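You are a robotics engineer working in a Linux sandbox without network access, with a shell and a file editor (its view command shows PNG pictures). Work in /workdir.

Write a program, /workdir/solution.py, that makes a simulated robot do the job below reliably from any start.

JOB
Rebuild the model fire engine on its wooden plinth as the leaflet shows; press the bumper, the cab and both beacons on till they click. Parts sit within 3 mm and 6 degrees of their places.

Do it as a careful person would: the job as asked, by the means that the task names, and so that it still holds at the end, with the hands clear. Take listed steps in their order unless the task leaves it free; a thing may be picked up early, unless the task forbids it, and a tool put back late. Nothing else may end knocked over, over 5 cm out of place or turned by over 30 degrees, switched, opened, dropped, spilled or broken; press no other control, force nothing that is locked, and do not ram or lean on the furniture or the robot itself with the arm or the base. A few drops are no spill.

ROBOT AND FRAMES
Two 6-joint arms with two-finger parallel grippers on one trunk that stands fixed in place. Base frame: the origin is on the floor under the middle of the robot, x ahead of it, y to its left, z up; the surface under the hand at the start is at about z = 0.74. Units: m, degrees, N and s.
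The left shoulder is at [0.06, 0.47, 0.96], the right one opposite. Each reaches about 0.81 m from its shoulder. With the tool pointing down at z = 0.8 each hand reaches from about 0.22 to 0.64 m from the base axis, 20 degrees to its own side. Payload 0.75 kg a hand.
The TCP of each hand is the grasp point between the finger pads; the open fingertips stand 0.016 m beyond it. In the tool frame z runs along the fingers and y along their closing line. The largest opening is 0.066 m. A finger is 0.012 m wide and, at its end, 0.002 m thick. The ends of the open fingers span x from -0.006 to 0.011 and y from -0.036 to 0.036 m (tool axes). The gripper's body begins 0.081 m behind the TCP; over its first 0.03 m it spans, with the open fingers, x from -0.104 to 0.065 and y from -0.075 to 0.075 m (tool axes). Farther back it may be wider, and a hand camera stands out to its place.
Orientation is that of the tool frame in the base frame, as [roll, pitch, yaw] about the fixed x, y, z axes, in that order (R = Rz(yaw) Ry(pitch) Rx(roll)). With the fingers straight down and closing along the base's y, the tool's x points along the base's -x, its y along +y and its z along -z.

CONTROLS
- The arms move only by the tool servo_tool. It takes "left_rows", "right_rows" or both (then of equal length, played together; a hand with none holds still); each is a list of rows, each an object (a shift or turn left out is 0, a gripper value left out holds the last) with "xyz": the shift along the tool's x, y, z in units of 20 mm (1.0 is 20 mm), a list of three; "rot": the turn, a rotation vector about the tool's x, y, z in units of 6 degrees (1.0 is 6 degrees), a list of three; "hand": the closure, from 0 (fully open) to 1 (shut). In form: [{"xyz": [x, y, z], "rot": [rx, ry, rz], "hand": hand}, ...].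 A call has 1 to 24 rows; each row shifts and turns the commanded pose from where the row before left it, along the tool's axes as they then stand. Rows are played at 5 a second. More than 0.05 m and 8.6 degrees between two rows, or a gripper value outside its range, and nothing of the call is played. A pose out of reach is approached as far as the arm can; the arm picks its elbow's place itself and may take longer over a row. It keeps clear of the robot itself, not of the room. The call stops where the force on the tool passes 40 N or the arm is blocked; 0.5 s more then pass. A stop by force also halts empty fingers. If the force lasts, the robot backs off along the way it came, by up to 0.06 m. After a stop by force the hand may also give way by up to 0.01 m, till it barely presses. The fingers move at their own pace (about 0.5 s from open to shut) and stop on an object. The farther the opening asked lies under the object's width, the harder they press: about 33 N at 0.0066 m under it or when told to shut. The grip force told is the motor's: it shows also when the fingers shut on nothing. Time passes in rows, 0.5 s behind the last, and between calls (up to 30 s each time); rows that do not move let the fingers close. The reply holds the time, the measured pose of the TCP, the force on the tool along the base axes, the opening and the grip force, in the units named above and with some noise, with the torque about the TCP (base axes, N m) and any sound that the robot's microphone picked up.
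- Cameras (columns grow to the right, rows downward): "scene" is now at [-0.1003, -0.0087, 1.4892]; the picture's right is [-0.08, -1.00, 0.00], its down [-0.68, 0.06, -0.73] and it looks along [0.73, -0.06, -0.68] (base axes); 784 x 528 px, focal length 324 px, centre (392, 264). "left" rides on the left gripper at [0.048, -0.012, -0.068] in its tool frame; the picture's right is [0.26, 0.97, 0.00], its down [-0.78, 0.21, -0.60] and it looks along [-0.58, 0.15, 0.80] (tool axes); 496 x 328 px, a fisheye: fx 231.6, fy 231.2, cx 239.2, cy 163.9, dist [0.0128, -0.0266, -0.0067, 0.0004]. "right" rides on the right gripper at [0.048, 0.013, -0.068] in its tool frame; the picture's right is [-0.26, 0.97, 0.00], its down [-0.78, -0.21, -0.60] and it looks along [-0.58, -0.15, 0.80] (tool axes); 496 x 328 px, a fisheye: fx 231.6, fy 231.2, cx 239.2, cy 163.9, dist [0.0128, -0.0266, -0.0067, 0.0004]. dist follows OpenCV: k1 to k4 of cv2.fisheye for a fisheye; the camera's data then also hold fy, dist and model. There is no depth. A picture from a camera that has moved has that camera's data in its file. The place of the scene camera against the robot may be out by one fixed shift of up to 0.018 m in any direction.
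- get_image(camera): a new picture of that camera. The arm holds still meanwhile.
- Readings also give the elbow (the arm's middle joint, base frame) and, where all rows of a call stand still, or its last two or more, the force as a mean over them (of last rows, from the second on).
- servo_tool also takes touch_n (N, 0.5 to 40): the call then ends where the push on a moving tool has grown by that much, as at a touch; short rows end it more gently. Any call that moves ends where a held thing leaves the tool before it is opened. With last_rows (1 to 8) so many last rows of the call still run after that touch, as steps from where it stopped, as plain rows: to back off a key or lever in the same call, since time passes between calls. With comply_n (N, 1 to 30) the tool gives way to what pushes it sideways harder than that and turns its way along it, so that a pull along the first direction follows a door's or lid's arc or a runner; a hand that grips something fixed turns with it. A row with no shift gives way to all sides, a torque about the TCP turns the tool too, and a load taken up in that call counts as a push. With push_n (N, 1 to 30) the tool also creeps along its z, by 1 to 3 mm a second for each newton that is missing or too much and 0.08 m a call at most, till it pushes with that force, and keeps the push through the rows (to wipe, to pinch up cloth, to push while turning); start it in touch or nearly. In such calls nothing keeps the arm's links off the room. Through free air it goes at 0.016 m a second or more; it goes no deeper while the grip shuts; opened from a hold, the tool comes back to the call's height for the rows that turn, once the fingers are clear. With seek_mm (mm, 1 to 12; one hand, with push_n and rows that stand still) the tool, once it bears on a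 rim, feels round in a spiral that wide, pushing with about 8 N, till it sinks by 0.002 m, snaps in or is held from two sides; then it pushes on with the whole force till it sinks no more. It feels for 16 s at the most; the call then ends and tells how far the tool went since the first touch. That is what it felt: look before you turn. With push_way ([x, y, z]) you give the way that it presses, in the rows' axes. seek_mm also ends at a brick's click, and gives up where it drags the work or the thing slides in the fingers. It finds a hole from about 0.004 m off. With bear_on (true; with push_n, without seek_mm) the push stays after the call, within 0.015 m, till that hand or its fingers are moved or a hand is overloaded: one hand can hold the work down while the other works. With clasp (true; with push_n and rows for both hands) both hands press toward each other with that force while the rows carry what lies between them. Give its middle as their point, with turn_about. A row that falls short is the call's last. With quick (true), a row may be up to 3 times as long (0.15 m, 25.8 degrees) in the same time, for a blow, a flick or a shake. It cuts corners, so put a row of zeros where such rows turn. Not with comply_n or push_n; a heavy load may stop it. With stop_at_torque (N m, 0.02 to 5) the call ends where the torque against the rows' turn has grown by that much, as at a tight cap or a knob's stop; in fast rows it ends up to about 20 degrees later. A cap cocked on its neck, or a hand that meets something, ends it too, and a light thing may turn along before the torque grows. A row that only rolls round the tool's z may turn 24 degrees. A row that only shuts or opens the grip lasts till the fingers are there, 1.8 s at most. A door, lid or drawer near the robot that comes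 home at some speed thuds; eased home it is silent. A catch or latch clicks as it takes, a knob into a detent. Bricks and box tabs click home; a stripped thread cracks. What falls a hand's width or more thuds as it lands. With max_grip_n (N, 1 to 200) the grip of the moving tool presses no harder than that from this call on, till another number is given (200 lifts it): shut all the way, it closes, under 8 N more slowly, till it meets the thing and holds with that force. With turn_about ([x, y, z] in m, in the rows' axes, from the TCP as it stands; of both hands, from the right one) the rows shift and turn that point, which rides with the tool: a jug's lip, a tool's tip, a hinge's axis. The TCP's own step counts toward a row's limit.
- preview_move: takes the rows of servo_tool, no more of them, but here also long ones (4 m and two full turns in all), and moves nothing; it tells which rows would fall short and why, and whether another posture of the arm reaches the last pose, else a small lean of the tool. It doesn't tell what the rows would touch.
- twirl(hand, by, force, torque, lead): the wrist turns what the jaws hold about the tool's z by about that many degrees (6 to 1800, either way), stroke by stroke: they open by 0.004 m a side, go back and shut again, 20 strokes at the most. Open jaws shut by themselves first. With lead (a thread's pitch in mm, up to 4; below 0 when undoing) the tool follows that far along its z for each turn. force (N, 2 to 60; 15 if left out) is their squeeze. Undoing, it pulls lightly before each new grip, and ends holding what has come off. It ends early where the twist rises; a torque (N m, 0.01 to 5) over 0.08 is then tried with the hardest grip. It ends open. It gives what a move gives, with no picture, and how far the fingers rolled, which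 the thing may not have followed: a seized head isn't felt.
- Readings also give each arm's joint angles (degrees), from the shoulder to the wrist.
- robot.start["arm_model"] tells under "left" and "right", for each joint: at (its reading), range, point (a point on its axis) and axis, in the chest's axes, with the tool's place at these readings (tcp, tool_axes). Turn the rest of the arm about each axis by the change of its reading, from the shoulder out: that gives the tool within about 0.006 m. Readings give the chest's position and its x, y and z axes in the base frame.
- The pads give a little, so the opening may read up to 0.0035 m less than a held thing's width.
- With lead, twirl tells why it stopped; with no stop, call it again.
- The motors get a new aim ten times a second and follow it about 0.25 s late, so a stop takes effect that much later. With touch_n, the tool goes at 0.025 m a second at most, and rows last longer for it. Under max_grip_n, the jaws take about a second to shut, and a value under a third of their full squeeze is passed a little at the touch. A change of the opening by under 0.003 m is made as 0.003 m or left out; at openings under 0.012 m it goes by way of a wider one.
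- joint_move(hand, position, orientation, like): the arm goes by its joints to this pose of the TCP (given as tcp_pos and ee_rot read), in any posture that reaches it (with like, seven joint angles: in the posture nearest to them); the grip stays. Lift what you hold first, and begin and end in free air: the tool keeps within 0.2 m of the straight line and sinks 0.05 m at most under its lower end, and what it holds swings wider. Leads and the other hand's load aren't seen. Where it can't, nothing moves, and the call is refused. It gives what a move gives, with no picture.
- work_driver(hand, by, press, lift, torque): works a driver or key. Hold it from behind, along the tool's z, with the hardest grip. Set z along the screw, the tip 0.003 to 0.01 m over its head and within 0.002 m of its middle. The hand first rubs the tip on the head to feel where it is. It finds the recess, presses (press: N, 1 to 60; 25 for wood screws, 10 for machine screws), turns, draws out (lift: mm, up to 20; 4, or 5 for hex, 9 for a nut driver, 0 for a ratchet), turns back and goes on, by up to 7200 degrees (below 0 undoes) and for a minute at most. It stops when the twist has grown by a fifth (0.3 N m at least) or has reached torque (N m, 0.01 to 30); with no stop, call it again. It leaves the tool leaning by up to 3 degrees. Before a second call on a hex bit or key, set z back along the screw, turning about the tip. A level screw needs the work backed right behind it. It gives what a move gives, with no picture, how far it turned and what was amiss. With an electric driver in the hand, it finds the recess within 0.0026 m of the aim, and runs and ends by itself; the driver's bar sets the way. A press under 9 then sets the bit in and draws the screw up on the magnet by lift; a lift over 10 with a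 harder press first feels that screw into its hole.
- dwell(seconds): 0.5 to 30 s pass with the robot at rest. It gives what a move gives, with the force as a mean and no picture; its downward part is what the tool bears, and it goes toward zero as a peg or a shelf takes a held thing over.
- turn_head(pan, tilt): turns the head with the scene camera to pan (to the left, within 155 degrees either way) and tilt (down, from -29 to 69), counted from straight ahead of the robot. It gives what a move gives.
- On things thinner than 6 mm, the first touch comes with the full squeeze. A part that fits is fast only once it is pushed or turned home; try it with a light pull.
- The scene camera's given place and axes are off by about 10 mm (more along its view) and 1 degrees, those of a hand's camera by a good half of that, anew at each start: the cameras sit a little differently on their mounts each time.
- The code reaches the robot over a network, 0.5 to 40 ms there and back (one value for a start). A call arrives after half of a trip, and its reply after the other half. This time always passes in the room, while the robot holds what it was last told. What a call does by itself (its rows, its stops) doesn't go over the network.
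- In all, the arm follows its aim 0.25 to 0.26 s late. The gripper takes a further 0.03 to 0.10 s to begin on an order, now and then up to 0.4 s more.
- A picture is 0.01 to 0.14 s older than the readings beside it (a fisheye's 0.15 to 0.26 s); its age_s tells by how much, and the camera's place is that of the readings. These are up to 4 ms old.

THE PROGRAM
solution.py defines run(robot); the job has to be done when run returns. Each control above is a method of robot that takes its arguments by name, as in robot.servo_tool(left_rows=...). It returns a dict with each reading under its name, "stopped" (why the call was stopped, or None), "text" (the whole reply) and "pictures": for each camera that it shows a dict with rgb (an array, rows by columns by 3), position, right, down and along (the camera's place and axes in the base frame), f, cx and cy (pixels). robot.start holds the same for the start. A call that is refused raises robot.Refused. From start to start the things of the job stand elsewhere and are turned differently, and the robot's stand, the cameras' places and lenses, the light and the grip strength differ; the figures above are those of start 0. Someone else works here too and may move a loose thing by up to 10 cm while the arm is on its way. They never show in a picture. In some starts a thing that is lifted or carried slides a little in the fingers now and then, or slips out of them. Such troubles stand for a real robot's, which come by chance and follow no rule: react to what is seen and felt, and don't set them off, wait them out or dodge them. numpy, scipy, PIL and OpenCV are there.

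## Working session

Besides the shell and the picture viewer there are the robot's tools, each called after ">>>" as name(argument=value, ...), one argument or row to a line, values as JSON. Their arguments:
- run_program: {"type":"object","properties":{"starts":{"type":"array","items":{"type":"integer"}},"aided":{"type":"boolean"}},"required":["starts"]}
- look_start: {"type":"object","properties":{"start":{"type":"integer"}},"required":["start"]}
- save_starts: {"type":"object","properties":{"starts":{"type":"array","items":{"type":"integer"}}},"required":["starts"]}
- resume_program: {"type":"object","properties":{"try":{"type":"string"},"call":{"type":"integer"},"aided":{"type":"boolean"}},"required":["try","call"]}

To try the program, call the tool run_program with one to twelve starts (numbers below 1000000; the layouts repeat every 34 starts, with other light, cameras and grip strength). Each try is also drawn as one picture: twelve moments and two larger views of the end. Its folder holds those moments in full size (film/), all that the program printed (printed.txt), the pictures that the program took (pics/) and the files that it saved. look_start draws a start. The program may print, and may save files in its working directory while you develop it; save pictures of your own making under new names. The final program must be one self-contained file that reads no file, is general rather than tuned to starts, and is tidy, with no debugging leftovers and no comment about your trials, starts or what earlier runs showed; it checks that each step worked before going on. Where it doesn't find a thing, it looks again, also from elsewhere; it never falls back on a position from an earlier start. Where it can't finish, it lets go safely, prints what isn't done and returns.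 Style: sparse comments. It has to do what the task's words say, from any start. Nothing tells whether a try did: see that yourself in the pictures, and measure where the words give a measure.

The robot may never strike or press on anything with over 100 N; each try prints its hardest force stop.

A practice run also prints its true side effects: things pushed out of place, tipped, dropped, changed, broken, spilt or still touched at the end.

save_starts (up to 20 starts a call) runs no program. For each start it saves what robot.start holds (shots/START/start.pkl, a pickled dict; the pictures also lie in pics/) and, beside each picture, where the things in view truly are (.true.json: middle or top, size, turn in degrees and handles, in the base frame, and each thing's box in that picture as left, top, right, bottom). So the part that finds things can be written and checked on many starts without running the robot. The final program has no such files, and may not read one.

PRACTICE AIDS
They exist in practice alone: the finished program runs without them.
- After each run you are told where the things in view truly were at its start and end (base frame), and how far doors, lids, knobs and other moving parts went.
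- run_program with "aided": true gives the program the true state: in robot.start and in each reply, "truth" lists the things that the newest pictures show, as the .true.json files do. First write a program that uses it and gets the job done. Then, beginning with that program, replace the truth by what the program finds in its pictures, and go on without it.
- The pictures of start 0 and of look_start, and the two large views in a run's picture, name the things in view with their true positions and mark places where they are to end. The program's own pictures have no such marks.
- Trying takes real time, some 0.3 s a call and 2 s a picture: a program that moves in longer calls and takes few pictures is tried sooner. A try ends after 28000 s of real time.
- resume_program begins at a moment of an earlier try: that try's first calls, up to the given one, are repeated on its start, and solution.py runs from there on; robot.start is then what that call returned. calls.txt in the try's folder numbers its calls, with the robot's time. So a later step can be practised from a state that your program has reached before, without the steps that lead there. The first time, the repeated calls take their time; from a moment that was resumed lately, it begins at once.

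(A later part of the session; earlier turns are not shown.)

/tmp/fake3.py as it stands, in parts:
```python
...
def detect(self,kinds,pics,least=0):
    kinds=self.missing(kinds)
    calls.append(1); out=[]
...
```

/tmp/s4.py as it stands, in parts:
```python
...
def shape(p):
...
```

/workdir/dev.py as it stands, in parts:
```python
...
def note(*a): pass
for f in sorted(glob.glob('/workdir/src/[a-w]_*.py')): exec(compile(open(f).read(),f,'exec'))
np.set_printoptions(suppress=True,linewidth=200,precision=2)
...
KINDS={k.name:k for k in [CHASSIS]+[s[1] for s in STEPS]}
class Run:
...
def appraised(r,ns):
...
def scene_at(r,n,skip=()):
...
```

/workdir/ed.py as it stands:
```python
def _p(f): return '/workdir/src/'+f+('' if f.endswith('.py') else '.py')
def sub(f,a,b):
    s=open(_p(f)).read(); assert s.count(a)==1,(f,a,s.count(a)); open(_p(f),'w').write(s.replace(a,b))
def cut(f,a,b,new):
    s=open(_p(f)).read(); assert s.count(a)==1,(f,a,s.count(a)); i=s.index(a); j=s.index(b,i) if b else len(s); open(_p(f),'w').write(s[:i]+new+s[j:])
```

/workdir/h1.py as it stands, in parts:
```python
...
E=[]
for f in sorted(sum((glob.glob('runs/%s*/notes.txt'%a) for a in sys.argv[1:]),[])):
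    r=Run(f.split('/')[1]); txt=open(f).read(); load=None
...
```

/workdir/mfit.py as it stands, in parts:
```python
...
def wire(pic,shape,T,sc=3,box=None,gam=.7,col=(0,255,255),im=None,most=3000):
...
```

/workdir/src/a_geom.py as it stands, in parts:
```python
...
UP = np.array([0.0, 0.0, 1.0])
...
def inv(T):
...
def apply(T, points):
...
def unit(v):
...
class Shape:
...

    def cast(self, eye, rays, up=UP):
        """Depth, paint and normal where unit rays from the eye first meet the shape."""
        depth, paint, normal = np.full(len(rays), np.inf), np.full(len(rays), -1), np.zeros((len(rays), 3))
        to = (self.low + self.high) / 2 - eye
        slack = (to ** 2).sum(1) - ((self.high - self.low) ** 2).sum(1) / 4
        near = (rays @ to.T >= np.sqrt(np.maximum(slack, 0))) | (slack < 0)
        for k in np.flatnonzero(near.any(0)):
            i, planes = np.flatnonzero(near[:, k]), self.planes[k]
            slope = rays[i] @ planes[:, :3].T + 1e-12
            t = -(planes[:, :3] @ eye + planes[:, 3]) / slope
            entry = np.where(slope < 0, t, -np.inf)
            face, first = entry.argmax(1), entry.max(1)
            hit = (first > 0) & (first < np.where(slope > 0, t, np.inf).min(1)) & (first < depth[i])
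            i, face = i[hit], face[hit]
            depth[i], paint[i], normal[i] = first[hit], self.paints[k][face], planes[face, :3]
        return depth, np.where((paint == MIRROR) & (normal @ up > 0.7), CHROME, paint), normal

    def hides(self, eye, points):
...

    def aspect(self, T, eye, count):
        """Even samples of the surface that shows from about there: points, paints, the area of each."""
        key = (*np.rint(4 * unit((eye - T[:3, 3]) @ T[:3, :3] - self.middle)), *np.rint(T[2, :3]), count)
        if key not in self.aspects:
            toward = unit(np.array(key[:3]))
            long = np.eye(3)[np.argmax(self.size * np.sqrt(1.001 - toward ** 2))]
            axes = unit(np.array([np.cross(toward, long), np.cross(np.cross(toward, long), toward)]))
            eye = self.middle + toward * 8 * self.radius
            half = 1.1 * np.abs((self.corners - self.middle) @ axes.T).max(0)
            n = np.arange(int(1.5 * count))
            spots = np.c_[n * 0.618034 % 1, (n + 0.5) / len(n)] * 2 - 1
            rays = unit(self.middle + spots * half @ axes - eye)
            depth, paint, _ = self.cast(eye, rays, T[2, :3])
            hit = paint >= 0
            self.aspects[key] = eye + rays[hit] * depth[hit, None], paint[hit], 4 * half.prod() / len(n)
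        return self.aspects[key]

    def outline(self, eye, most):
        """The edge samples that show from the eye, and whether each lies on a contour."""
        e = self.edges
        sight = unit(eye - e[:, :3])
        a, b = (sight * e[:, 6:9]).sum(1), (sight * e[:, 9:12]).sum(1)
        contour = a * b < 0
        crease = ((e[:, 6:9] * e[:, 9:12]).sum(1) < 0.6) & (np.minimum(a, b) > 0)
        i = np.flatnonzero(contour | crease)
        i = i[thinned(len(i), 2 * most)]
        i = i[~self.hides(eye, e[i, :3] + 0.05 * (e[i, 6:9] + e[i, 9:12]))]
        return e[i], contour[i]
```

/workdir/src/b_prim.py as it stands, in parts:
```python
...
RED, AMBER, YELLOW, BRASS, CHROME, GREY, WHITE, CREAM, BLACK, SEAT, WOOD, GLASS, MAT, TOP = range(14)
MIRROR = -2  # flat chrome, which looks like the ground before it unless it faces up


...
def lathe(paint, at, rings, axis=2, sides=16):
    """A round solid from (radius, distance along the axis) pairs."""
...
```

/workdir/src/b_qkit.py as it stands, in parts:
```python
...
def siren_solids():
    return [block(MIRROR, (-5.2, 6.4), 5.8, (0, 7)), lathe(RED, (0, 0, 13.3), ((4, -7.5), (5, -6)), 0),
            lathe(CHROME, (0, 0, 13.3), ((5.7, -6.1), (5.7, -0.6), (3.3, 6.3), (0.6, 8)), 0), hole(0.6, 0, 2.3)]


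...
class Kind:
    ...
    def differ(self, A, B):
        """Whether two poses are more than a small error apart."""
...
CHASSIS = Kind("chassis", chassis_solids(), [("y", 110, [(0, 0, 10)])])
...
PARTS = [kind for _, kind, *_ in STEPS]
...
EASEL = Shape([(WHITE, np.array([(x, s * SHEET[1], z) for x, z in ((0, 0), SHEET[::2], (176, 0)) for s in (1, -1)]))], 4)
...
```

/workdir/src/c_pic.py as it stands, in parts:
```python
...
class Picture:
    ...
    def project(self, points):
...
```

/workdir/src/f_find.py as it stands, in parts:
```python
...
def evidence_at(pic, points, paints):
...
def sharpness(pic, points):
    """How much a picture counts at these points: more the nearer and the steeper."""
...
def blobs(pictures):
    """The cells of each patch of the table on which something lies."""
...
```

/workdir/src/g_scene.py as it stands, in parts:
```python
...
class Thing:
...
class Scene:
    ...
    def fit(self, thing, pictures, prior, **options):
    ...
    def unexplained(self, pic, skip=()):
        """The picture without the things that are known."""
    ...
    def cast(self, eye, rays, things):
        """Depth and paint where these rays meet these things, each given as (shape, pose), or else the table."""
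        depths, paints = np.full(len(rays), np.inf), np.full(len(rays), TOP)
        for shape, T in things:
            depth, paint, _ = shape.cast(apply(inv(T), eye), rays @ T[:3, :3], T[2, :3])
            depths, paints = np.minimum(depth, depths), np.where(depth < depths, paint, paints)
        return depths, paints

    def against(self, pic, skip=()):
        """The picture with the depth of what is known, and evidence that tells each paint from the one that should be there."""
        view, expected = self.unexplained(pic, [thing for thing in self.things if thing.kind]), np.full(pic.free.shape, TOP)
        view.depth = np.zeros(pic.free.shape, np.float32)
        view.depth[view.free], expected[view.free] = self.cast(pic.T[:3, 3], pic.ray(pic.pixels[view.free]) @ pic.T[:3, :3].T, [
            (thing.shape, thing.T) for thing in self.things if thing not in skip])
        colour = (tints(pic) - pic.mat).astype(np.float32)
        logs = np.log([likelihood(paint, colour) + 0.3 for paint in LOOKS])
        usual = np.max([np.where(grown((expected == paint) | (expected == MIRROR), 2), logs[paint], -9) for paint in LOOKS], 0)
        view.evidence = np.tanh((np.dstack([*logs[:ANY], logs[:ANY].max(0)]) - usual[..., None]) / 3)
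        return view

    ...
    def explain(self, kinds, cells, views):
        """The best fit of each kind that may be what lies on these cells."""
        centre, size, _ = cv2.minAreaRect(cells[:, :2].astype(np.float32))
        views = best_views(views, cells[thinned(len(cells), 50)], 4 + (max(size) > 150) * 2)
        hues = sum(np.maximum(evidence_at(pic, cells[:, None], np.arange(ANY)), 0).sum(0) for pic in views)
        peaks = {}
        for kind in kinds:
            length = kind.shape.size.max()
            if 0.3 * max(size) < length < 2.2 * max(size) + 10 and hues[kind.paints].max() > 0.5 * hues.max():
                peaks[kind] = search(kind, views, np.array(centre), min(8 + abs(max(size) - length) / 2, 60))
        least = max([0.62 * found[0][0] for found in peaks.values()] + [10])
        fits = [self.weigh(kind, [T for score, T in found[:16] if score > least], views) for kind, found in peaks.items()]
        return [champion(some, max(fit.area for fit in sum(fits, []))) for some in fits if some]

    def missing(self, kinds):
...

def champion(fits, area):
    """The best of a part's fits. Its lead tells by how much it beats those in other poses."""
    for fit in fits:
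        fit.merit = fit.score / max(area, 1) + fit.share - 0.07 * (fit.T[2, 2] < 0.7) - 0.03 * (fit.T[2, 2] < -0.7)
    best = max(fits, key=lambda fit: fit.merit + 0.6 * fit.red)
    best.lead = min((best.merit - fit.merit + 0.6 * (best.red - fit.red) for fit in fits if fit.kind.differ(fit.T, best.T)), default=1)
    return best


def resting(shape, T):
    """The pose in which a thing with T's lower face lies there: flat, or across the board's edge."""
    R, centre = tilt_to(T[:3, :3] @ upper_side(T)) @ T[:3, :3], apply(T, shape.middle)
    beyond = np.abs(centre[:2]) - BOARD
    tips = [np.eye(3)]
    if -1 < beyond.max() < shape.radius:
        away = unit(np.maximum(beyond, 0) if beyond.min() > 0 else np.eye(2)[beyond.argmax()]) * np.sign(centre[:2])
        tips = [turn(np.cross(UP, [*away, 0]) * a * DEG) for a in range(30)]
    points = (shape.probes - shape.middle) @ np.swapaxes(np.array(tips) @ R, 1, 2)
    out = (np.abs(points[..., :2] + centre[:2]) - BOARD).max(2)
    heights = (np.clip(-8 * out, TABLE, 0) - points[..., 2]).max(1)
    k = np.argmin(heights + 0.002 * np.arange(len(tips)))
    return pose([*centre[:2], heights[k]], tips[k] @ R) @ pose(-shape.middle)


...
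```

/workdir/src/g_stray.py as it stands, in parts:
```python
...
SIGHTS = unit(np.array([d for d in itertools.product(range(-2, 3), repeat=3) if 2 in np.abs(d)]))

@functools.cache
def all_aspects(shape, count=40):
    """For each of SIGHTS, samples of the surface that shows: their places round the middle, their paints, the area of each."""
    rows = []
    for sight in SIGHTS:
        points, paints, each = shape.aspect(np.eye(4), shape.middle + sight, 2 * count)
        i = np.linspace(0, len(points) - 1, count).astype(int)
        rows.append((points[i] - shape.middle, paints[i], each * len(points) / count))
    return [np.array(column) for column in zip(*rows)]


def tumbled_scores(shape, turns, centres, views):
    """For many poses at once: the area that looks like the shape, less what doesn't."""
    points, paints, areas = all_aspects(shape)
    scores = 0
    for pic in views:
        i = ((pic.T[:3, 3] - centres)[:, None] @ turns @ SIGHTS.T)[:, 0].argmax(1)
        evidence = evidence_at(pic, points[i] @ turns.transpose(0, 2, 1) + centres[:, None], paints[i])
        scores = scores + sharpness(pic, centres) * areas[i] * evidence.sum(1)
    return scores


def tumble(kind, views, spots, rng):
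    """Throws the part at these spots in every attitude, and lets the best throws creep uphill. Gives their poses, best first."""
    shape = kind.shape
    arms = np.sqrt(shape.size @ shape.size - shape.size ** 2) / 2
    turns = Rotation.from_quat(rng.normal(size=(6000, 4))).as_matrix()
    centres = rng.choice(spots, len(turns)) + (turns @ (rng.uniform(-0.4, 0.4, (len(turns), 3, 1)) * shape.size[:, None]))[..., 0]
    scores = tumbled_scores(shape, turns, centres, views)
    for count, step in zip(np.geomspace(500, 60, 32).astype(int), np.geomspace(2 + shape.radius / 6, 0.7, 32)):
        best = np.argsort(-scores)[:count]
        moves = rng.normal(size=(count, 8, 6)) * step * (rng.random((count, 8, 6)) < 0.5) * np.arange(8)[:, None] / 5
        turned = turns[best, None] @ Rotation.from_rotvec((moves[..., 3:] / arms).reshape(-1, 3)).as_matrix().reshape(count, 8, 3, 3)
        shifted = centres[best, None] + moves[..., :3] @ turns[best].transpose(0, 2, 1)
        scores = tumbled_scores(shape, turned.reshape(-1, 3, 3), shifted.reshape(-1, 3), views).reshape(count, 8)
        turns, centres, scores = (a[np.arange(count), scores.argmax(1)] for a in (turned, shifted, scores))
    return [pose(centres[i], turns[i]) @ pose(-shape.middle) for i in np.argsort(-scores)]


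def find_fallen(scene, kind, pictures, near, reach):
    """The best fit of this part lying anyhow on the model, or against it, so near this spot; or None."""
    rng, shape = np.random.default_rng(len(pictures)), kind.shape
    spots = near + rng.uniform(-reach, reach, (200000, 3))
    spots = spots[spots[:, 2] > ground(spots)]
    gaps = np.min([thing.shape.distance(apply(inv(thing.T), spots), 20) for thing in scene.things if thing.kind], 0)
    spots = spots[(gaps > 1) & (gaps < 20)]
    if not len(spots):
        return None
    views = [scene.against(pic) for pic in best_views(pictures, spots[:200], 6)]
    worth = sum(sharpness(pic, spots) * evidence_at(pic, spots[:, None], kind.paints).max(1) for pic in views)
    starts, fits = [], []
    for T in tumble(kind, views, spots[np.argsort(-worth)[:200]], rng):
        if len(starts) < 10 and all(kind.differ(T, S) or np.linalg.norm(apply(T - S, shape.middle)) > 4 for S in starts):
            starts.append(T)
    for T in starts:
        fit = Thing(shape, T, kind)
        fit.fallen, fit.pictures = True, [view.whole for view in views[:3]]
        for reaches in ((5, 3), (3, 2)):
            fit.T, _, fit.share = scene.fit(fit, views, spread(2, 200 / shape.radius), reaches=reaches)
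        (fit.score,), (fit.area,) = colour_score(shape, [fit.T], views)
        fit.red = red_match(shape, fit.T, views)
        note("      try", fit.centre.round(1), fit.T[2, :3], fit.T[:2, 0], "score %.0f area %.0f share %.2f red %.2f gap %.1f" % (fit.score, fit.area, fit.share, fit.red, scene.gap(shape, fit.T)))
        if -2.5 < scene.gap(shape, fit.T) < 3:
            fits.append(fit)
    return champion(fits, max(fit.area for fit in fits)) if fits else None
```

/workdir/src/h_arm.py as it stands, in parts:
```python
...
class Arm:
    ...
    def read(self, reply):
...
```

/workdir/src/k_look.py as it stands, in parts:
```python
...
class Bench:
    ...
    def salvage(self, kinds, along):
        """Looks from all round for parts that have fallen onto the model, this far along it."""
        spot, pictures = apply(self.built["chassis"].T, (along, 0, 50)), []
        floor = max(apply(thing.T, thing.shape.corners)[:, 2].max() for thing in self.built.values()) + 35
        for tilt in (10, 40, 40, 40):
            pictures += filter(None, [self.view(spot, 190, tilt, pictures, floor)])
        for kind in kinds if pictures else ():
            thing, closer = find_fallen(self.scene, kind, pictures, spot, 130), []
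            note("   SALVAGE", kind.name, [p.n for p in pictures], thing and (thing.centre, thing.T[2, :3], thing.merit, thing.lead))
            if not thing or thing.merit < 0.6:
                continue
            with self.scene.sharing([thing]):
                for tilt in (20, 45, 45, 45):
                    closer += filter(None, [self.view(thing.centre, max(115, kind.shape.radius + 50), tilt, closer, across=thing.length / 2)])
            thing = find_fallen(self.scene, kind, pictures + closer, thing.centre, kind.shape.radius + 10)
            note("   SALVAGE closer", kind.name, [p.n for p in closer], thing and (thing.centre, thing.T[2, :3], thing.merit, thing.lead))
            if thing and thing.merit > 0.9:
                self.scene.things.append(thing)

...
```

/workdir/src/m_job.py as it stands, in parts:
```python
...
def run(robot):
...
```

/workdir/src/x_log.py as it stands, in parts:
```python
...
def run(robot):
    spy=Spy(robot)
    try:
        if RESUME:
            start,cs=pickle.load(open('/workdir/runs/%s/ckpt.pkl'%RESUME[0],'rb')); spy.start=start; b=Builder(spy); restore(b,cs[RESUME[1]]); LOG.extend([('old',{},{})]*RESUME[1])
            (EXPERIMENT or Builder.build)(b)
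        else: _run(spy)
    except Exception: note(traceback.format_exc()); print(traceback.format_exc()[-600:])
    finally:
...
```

```bash
cd /workdir && cp -r src /tmp/src_038 && cat > /tmp/e.py <<'E'
from ed import *
sub('a_geom','''    def cast(self, eye, rays, up=UP):''','''    def cast(self, eye, rays):''')
sub('a_geom','''        return depth, np.where((paint == MIRROR) & (normal @ up > 0.7), CHROME, paint), normal
''','''        return depth, paint, normal
''')
cut('a_geom','''    def aspect(self, T, eye, count):''','''    def outline(self, eye, most):''','''    def surface(self, toward, count):
        """Even samples of the surface that shows from this direction: points, paints, normals, the area of each."""
        long = np.eye(3)[np.argmax(self.size * np.sqrt(1.001 - toward ** 2))]
        axes = unit(np.array([np.cross(toward, long), np.cross(np.cross(toward, long), toward)]))
        eye = self.middle + toward * 8 * self.radius
        half = 1.1 * np.abs((self.corners - self.middle) @ axes.T).max(0)
        n = np.arange(int(1.5 * count))
        spots = np.c_[n * 0.618034 % 1, (n + 0.5) / len(n)] * 2 - 1
        rays = unit(self.middle + spots * half @ axes - eye)
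        depth, paint, normal = self.cast(eye, rays)
        hit = paint != -1
        return eye + rays[hit] * depth[hit, None], paint[hit], normal[hit], 4 * half.prod() / len(n)

    def aspect(self, T, eye, count):
        """Samples of the shape at T whose look from about there is known: points, paints, the area of each."""
        key = (*np.rint(4 * unit((eye - T[:3, 3]) @ T[:3, :3] - self.middle)), *np.rint(T[2, :3]), count)
        if key not in self.aspects:
            toward = unit(np.array(key[:3]))
            points, paints, normals, each = self.surface(toward, count)
            paints = shining(paints, normals, -toward, T[2, :3])
            self.aspects[key] = points[paints >= 0], paints[paints >= 0], each
        return self.aspects[key]

''')
sub('b_prim','''MIRROR = -2  # flat chrome, which looks like the ground before it unless it faces up
''','''MIRROR = -2  # polished chrome, which looks like whatever it reflects


def shining(paints, normals, rays, up):
    """The paints as they look along these rays: a mirror is bright where it shows the room above."""
    bounce = rays - 2 * (rays * normals).sum(-1, keepdims=True) * normals
    return np.where((paints == MIRROR) & ((bounce * up).sum(-1) > 0), CHROME, paints)
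''')
sub('b_qkit','''            lathe(CHROME, (0, 0, 13.3), ((5.7, -6.1)''','''            lathe(MIRROR, (0, 0, 13.3), ((5.7, -6.1)''')
sub('g_scene','''            depth, paint, _ = shape.cast(apply(inv(T), eye), rays @ T[:3, :3], T[2, :3])
''','''            depth, paint, normal = shape.cast(apply(inv(T), eye), rays @ T[:3, :3])
            paint = shining(paint, normal, rays @ T[:3, :3], T[2, :3])
''')
cut('g_stray','''@functools.cache''','''def tumble(''','''@functools.cache
def all_aspects(shape, count=40):
    """The shape's surface from each of SIGHTS, in as many samples, with its middle as the origin."""
    rows = []
    for sight in SIGHTS:
        points, paints, normals, each = shape.surface(sight, 2 * count)
        i = np.linspace(0, len(points) - 1, count).astype(int)
        rows.append((points[i] - shape.middle, paints[i], normals[i], each * len(points) / count))
    return [np.array(column) for column in zip(*rows)]


def tumbled_scores(shape, turns, centres, views):
    """For many poses at once: the area that looks like the shape, less what doesn't."""
    points, paints, normals, areas = all_aspects(shape)
    scores = 0
    for pic in views:
        i = ((pic.T[:3, 3] - centres)[:, None] @ turns @ SIGHTS.T)[:, 0].argmax(1)
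        looks = shining(paints[i], normals[i], -SIGHTS[i, None], turns[:, None, 2]) if MIRROR in paints else paints[i]
        evidence = evidence_at(pic, points[i] @ turns.transpose(0, 2, 1) + centres[:, None], looks) * (looks >= 0)
        scores = scores + sharpness(pic, centres) * areas[i] * evidence.sum(1)
    return scores


''')
sub('k_look','''        spot, pictures = apply(self.built["chassis"].T, (along, 0, 50)), []
''','''        spot, pictures = self.scene.top(apply(self.built["chassis"].T, (along, 0, 0))), []
''')
sub('g_scene','''    def against(self, pic, skip=()):''','''    def top(self, spot):
        """The highest point of what stands at this spot."""
        return spot + UP * (300 - self.cast(spot + UP * 300, -UP[None], [(thing.shape, thing.T) for thing in self.things])[0][0])

    def against(self, pic, skip=()):''')
E
./py /tmp/e.py; cat > /tmp/c3.py <<'E'
from dev import *
r=Run('038_start148'); sc=scene_at(r,66,['siren'])
for ns in ([62,63,64,65],[62,63,64,65,66,67,68],[65,66,68,104,105,134]):
    pics=appraised(r,ns); sc=scene_at(r,66,['siren'])
    views=[sc.unexplained(p) for p in pics]
    for cells in blobs(views):
        if np.linalg.norm(cells.mean(0)[:2]-[-91,150])<20:
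            import dev
            ch=dev.champion
            def spy(fits,area):
                b=ch(fits,area)
                for f in sorted(fits,key=lambda f:-f.merit-.6*f.red)[:6]: print('   ',f.centre,f.T[2,:3],f.T[:2,2],'merit %.2f share %.2f red %.2f score %.0f area %.0f'%(f.merit,f.share,f.red,f.score,f.area))
                return b
            dev.champion=spy
            print(ns,[(f.merit,f.lead) for f in sc.explain([KINDS['siren']],cells,views)]); dev.champion=ch
E
./py /tmp/c3.py
```

```text
    [-92.49 150.13   7.75] [1. 0. 0.] [-0.89 -0.45] merit 0.89 share 0.50 red 0.00 score 227 area 272
    [-92.37 149.63   5.8 ] [ 0. -1.  0.] [-0.9  -0.44] merit 0.80 share 0.46 red 0.00 score 203 area 489
    [-89.87 151.9    5.8 ] [0. 1. 0.] [0.95 0.31] merit 0.76 share 0.35 red 0.00 score 235 area 489
    [-90.53 151.22   9.47] [ 0. -0.  1.] [ 0. -0.] merit 0.75 share 0.37 red 0.00 score 190 area 385
    [-92.71 149.27   5.8 ] [-0.  1. -0.] [-0.84 -0.54] merit 0.74 share 0.44 red 0.00 score 176 area 486
    [-90.05 150.95   9.47] [0. 0. 1.] [-0. -0.] merit 0.71 share 0.38 red 0.00 score 163 area 382
[62, 63, 64, 65] [(np.float64(0.8917720060915997), np.float64(0.09167709506003763))]
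    [-92.06 149.41   5.8 ] [ 0. -1.  0.] [-0.88 -0.48] merit 0.82 share 0.38 red 0.00 score 547 area 1088
    [-92.47 149.73   7.74] [ 1. -0. -0.] [-0.86 -0.51] merit 0.77 share 0.42 red 0.00 score 459 area 631
    [-89.35 148.49   5.8 ] [-0.  1.  0.] [-0.45 -0.89] merit 0.69 share 0.31 red 0.00 score 493 area 1065
    [-88.62 152.07   9.47] [0. 0. 1.] [-0. -0.] merit 0.64 share 0.34 red 0.00 score 332 area 854
    [-89.5  151.51   9.47] [ 0. -0.  1.] [ 0. -0.] merit 0.63 share 0.35 red 0.00 score 297 area 831
    [-89.78 151.38   5.8 ] [-0.  1.  0.] [0.95 0.31] merit 0.62 share 0.30 red 0.00 score 432 area 1035
[62, 63, 64, 65, 66, 67, 68] [(np.float64(0.8158659154339649), np.float64(0.043412822180211696))]
    [-92.64 149.4    7.75] [ 1. -0. -0.] [-0.84 -0.55] merit 0.79 share 0.45 red 0.00 score 526 area 715
    [-92.08 148.32   5.8 ] [-0.  1.  0.] [-0.85 -0.52] merit 0.69 share 0.37 red 0.00 score 496 area 1267
    [-89.59 150.8    5.8 ] [-0.  1.  0.] [0.94 0.33] merit 0.64 share 0.30 red 0.00 score 522 area 1246
    [-88.92 151.76   9.47] [0. 0. 1.] [-0. -0.] merit 0.64 share 0.35 red 0.00 score 369 area 1026
    [-92.54 150.8    5.8 ] [ 0. -1. -0.] [-0.95 -0.3 ] merit 0.63 share 0.28 red 0.00 score 527 area 1271
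    [-89.37 148.53   5.8 ] [ 0. -1. -0.] [0.97 0.26] merit 0.60 share 0.35 red 0.00 score 415 area 1252
[65, 66, 68, 104, 105, 134] [(np.float64(0.7938471190422944), np.float64(0.10014842167520821))]
```

```bash
cd /workdir && cat > /tmp/e.py <<'E'
from ed import *
sub('g_scene','''        return [champion(some, max(fit.area for fit in sum(fits, []))) for some in fits if some]''','''        return [champion(some, max(fit.score for fit in sum(fits, []))) for some in fits if some]''')
sub('g_scene','''def champion(fits, area):
    """The best of a part's fits. Its lead tells by how much it beats those in other poses."""''','''def champion(fits, area):
    """The best of a part's fits to a patch of this area. Its lead tells by how much it beats those in other poses."""''')
sub('g_scene','''fit.merit = fit.score / max(area, 1) + fit.share''','''fit.merit = fit.score / max(fit.area, area, 1) + fit.share''')
sub('g_stray','''max(fit.area for fit in fits)''','''max(fit.score for fit in fits)''')
E
./py /tmp/e.py; cat > reg.py <<'E'
# regression of the ground finder on the survey pictures: reg.py SRC run...
import sys,glob,os
SRC=sys.argv.pop(1)
exec(open('/workdir/dev.py').read().replace('/workdir/src',SRC))
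for d in sys.argv[1:]:
    r=Run(d); cs=pickle.load(open(r.d+'/ckpt.pkl','rb'))[1]; c=cs[min(cs)]
    notes=open(r.d+'/notes.txt').read(); call=int(notes[notes.index('] find ')-5:notes.index('] find ')].split('[')[-1])
    ns=[n for n,x in r.shots.items() if x['call']<=call and x['opening']>60]
    pics=appraised(r,ns); sc=Scene(); sc.things.append(Thing(EASEL,r.extra['easel']))
    true=[(k,T) for k,T in c['things'] if k]
    t0=time.time(); sc.detect([CHASSIS],pics); found=sc.detect(PARTS,pics); out=[]; good=[]
    for t in found:
        T=min((T for k,T in true if k==t.kind.name),key=lambda T:np.linalg.norm(T[:3,3]-t.T[:3,3])); e=np.linalg.norm(apply(T-t.T,t.shape.middle))
        if e>4 or t.kind.differ(t.T,T): out.append('%s e%.0f%s m%.2f l%.2f'%(t.kind.name,e,'T'*int(t.kind.differ(t.T,T)),t.merit,t.lead))
        else: good.append(t)
    print(d[-12:],'%.0fs'%(time.time()-t0),'missing',[k.name for k in sc.missing(PARTS)],'doubt',sum(t.doubtful for t in good),out,flush=True)
E
R=$(ls runs | grep -E "^03[12578]_" | grep -v 035_start138 | tr '\n' ' '); (./py reg.py /tmp/src_038 $R > /tmp/reg_old.txt 2>&1 &); timeout 570 ./py reg.py /workdir/src $R > /tmp/reg_new.txt 2>&1; paste -d'\n' /tmp/reg_old.txt /tmp/reg_new.txt | cut -c1-170
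```

```text
031_start129 21s missing [] doubt 4 []
031_start129 22s missing [] doubt 3 []
031_start130 18s missing ['panel'] doubt 2 ['turret e93 m1.66 l0.23']
031_start130 18s missing [] doubt 2 ['turret e93 m1.66 l0.22', 'panel e483T m1.10 l0.05']
031_start131 20s missing [] doubt 3 []
031_start131 20s missing [] doubt 3 []
031_start132 19s missing [] doubt 1 []
031_start132 19s missing [] doubt 0 []
031_start133 20s missing [] doubt 5 []
031_start133 18s missing [] doubt 4 []
031_start134 21s missing ['beacon'] doubt 1 []
031_start134 21s missing ['beacon'] doubt 1 []
032_start135 21s missing [] doubt 3 []
032_start135 19s missing [] doubt 3 []
032_start142 23s missing [] doubt 3 []
032_start142 22s missing [] doubt 2 []
032_start144 27s missing [] doubt 3 []
032_start144 25s missing [] doubt 2 []
032_start146 23s missing ['panel', 'siren'] doubt 1 []
032_start146 22s missing ['siren'] doubt 2 []
032_start154 26s missing ['interior'] doubt 2 []
032_start154 26s missing ['interior'] doubt 2 []
032_start161 20s missing [] doubt 1 []
032_start161 20s missing [] doubt 2 []
035_start136 25s missing [] doubt 1 ['cover e80 m1.60 l0.08']
035_start136 23s missing [] doubt 1 ['cover e80 m1.62 l0.08']
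035_start137 21s missing [] doubt 3 []
035_start137 22s missing [] doubt 1 []
035_start139 23s missing ['siren'] doubt 3 ['bumper e97 m1.32 l0.29', 'panel e3T m0.99 l0.23']
035_start139 23s missing ['siren'] doubt 2 ['bumper e97 m1.59 l0.35', 'panel e3T m1.30 l0.18']
035_start140 23s missing [] doubt 4 ['basket e65 m1.32 l0.42']
035_start140 22s missing [] doubt 2 ['basket e65 m1.55 l0.45']
035_start152 19s missing [] doubt 2 ['beacon e3T m1.14 l0.06']
035_start152 19s missing [] doubt 2 ['beacon e3T m1.17 l0.05']
035_start158 20s missing ['siren'] doubt 3 []
035_start158 17s missing ['siren'] doubt 2 []
035_start159 19s missing [] doubt 6 []
035_start159 18s missing [] doubt 3 []
037_start141 20s missing [] doubt 4 []
037_start141 19s missing [] doubt 2 []
037_start143 22s missing [] doubt 2 ['beacon e331T m1.09 l0.22']
037_start143 21s missing [] doubt 1 ['beacon e331T m1.25 l0.36']
```

```bash
cd /workdir && cat > /tmp/e.py <<'E'
from ed import *
sub('g_scene','''max(fit.score for fit in sum(fits, []))''','''max(fit.area for fit in sum(fits, []))''')
sub('g_scene','''fit.merit = fit.score / max(fit.area, area, 1) + fit.share''','''fit.merit = fit.score / max(area, 1) + fit.share''')
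sub('g_stray','''max(fit.score for fit in fits)''','''max(fit.area for fit in fits)''')
sub('a_geom','''            self.aspects[key] = points[paints >= 0], paints[paints >= 0], each
''','''            known = paints >= 0
            self.aspects[key] = points[known], paints[known], each / max(known.mean(), 0.6)
''')
E
./py /tmp/e.py; ./py /tmp/c3.py | grep -v "^    " ; tail -n +22 /tmp/reg_old.txt; R=$(ls runs | grep -E "^03[12578]_" | grep -v 035_start138 | tr '\n' ' '); set -- $R; (./py reg.py /workdir/src ${@:1:14} > /tmp/reg_a.txt 2>&1 &); timeout 500 ./py reg.py /workdir/src ${@:15} > /tmp/reg_b.txt 2>&1; sleep 20; cat /tmp/reg_a.txt /tmp/reg_b.txt | cut -c1-170
```

```text
[62, 63, 64, 65] [(np.float64(0.9244280572406891), np.float64(0.12044564363960075))]
[62, 63, 64, 65, 66, 67, 68] [(np.float64(0.7916930858397044), np.float64(0.004895942453460922))]
[65, 66, 68, 104, 105, 134] [(np.float64(0.8049114083841165), np.float64(0.1358862865322754))]
037_start145 20s missing [] doubt 2 ['basket boom e11 m1.40 l0.10']
031_start129 43s missing [] doubt 4 []
031_start130 32s missing ['panel'] doubt 4 ['turret e93 m1.66 l0.23']
031_start131 34s missing [] doubt 3 []
031_start132 30s missing [] doubt 0 []
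031_start133 36s missing [] doubt 5 []
031_start134 31s missing ['beacon'] doubt 1 []
032_start135 19s missing [] doubt 3 []
032_start142 15s missing [] doubt 3 []
032_start144 17s missing [] doubt 3 []
032_start146 15s missing ['panel', 'siren'] doubt 1 []
032_start154 23s missing ['interior'] doubt 2 []
032_start161 15s missing [] doubt 1 []
035_start136 21s missing [] doubt 2 ['cover e80 m1.60 l0.08']
035_start137 15s missing [] doubt 3 []
035_start139 42s missing ['siren'] doubt 3 ['bumper e97 m1.56 l0.34', 'panel e3T m0.99 l0.23']
035_start140 41s missing [] doubt 3 ['basket e65 m1.32 l0.42', 'siren e6T m1.03 l0.01', 'bumper e6 m0.86 l0.01']
035_start152 30s missing [] doubt 3 ['beacon e3T m1.14 l0.06']
035_start158 31s missing ['siren'] doubt 3 []
035_start159 32s missing [] doubt 5 []
037_start141 25s missing [] doubt 4 []
037_start143 18s missing [] doubt 2 ['beacon e331T m1.09 l0.22']
037_start145 16s missing [] doubt 2 ['basket boom e11 m1.40 l0.10']
037_start173 15s missing [] doubt 1 ['panel e4T m0.84 l0.16', 'siren e2T m0.91 l0.06']
037_start174 20s missing [] doubt 3 []
037_start186 17s missing [] doubt 7 []
038_start147 20s missing [] doubt 1 ['cover e54 m1.73 l0.06']
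038_start148 18s missing [] doubt 4 []
038_start149 18s missing ['siren'] doubt 3 []
038_start150 15s missing [] doubt 5 ['bumper e81 m1.29 l0.33']
```

```bash
cd /workdir && cat > /tmp/e.py <<'E'
from ed import *
sub('a_geom','''            known = paints >= 0
            self.aspects[key] = points[known], paints[known], each / max(known.mean(), 0.6)
''','''            self.aspects[key] = points[paints >= 0], paints[paints >= 0], each
''')
cut('g_scene','''def champion(fits, area):''','''def resting(''','''def champion(fits, area):
    """The best of a part's fits to a patch of this area. Its lead tells by how much it beats those in other poses."""
    most, ratings = max(fit.score for fit in fits), {}
    for fit in fits:
        outline = fit.share - 0.07 * (fit.T[2, 2] < 0.7) - 0.03 * (fit.T[2, 2] < -0.7)
        fit.merit = fit.score / max(area, 1) + outline
        ratings[fit] = fit.score / max(fit.area, most, 1) + outline + 0.6 * fit.red
    best = max(fits, key=ratings.get)
    best.lead = min((ratings[best] - ratings[fit] for fit in fits if fit.kind.differ(fit.T, best.T)), default=1)
    return best


''')
E
./py /tmp/e.py; ./py /tmp/c3.py | grep -v "^    " ; cp -r src /tmp/src_b; R=$(ls runs | grep -E "^03[12578]_" | grep -v 035_start138 | tr '\n' ' '); (./py reg.py /tmp/src_b $R > /tmp/reg_a.txt 2>&1 &) ; cat > sv.py <<'E'
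# salvage offline: sv.py run kind x y z reach n n n ... ; shows evidence and the fit
from dev import *
import dev
from mfit import wire
if os.environ.get('V'): dev.note=print
r=Run(sys.argv[1].replace('_','_start')); kind=KINDS[sys.argv[2]]; near=np.array(sys.argv[3:6],float); ns=list(map(int,sys.argv[7:]))
sc=scene_at(r,ns[0]); pics=appraised(r,ns)
t=time.time(); th=find_fallen(sc,kind,pics,near,float(sys.argv[6])); print('%.1fs'%(time.time()-t))
if th: print(th.centre,th.T[2,:3],'merit %.2f lead %.2f share %.2f score %.0f area %.0f'%(th.merit,th.lead,th.share,th.score,th.area)); near=th.centre
S=int(max(30,kind.shape.radius*2.2)); rows=[]
for p in pics[-5:]:
    v=sc.against(p); u,w=np.clip(p.project(near).astype(int),0,[495,327]); k=300/(2*S)
    im=cv2.resize((255*np.clip(p.rgb/255*1.15,0,1)**.7).astype(np.uint8),None,fx=4,fy=4,interpolation=cv2.INTER_CUBIC)
    if th: im=wire(p,kind.shape,th.T,4,im=im)
    e=np.dstack([np.clip(128+127*v.evidence[...,q],0,255)*v.free for q in (list(kind.paints)*3)[:3]]).astype(np.uint8)
    crop=lambda a,m: cv2.resize(np.pad(a,((m*S,m*S),(m*S,m*S),(0,0)))[m*w:m*(w+2*S),m*u:m*(u+2*S)],(300,300),interpolation=cv2.INTER_AREA)
    rows.append(np.vstack([crop(im,4),crop(e,1)]))
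cv2.imwrite('v/a.png',np.hstack(rows)[:,:,::-1])
E
V=1 ./py sv.py 038_147 panel 75 145 46 32 56 57 58 59 60
```

```text
[62, 63, 64, 65] [(np.float64(0.8917720060915997), np.float64(0.38323443957542214))]
[62, 63, 64, 65, 66, 67, 68] [(np.float64(0.7724530932537532), np.float64(0.26241065881089387))]
[65, 66, 68, 104, 105, 134] [(np.float64(0.7938471190422944), np.float64(0.39386390682980466))]
      try [ 75.5 145.2  46.2] [ 0.07 -0.01  1.  ] [-0.01 -1.  ] score 725 area 4054 share 0.63 red 0.60 gap 0.0
      try [ 75.6 144.4  46. ] [-0.08  0.02  1.  ] [0.03 1.  ] score 215 area 4058 share 0.62 red 0.33 gap -0.5
      try [ 75.5 145.6  46.8] [-0.06  0.06  1.  ] [0.09 0.99] score 96 area 4014 share 0.55 red 0.36 gap -0.4
      try [ 76.1 145.5  47.2] [0.17 0.06 0.98] [ 0.06 -0.98] score 499 area 4252 share 0.55 red 0.53 gap -0.3
      try [ 75.7 145.   52. ] [0.46 0.07 0.89] [-0.22 -0.86] score -318 area 3775 share 0.40 red 0.21 gap 3.7
      try [ 74.8 148.2  48.2] [ 0.03 -0.12  0.99] [-0.16 -0.99] score 237 area 3688 share 0.48 red 0.41 gap -1.5
      try [ 75.6 144.4  45.8] [ 0.11 -0.02  0.99] [-0.03 -0.99] score 720 area 4081 share 0.63 red 0.59 gap -0.9
      try [ 76.3 147.2  48.1] [-0.09 -0.11  0.99] [-0.13  0.99] score -32 area 4017 share 0.54 red 0.40 gap -0.5
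      try [ 74.7 149.9  49.4] [0.03 0.21 0.98] [ 0.29 -0.96] score -296 area 4224 share 0.46 red 0.30 gap -1.5
      try [ 81.8 140.7  43.3] [0.19 0.17 0.97] [ 0.18 -0.97] score 151 area 3581 share 0.46 red 0.17 gap -1.9
5.3s
[ 75.5  145.21  46.21] [ 0.07 -0.01  1.  ] merit 0.80 lead 0.30 share 0.63 score 725 area 4054
```

```bash
cd /workdir; ls src; wc -l src/*.py | tail -30; echo; cat /tmp/reg_a.txt | tail -40; echo ----; cat /tmp/reg_old.txt | tail -40; ps aux | grep -c reg.py
```

```text
a_geom.py
b_prim.py
b_qkit.py
c_pic.py
d_kin.py
e_fit.py
e_load.py
f_find.py
g_scene.py
g_stray.py
h_arm.py
i_plan.py
k_look.py
m_job.py
x_log.py
y1.py
y2.py
   225 src/a_geom.py
    30 src/b_prim.py
   273 src/b_qkit.py
   217 src/c_pic.py
   105 src/d_kin.py
    69 src/e_fit.py
    71 src/e_load.py
   177 src/f_find.py
   306 src/g_scene.py
    73 src/g_stray.py
   297 src/h_arm.py
   211 src/i_plan.py
   191 src/k_look.py
   395 src/m_job.py
   126 src/x_log.py
     4 src/y1.py
    21 src/y2.py
  2791 total

031_start129 18s missing [] doubt 4 []
----
031_start129 21s missing [] doubt 4 []
031_start130 18s missing ['panel'] doubt 2 ['turret e93 m1.66 l0.23']
031_start131 20s missing [] doubt 3 []
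031_start132 19s missing [] doubt 1 []
031_start133 20s missing [] doubt 5 []
031_start134 21s missing ['beacon'] doubt 1 []
032_start135 21s missing [] doubt 3 []
032_start142 23s missing [] doubt 3 []
032_start144 27s missing [] doubt 3 []
032_start146 23s missing ['panel', 'siren'] doubt 1 []
032_start154 26s missing ['interior'] doubt 2 []
032_start161 20s missing [] doubt 1 []
035_start136 25s missing [] doubt 1 ['cover e80 m1.60 l0.08']
035_start137 21s missing [] doubt 3 []
035_start139 23s missing ['siren'] doubt 3 ['bumper e97 m1.32 l0.29', 'panel e3T m0.99 l0.23']
035_start140 23s missing [] doubt 4 ['basket e65 m1.32 l0.42']
035_start152 19s missing [] doubt 2 ['beacon e3T m1.14 l0.06']
035_start158 20s missing ['siren'] doubt 3 []
035_start159 19s missing [] doubt 6 []
037_start141 20s missing [] doubt 4 []
037_start143 22s missing [] doubt 2 ['beacon e331T m1.09 l0.22']
037_start145 20s missing [] doubt 2 ['basket boom e11 m1.40 l0.10']
037_start173 34s missing [] doubt 2 ['panel e4T m0.84 l0.16']
037_start174 35s missing [] doubt 3 ['bumper e1T m0.84 l0.02']
037_start186 31s missing [] doubt 8 []
038_start147 28s missing [] doubt 1 ['cover e54 m1.73 l0.06']
038_start148 27s missing [] doubt 4 []
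038_start149 32s missing ['siren'] doubt 4 []
038_start150 24s missing [] doubt 5 ['bumper e81 m1.17 l0.29']
2
```

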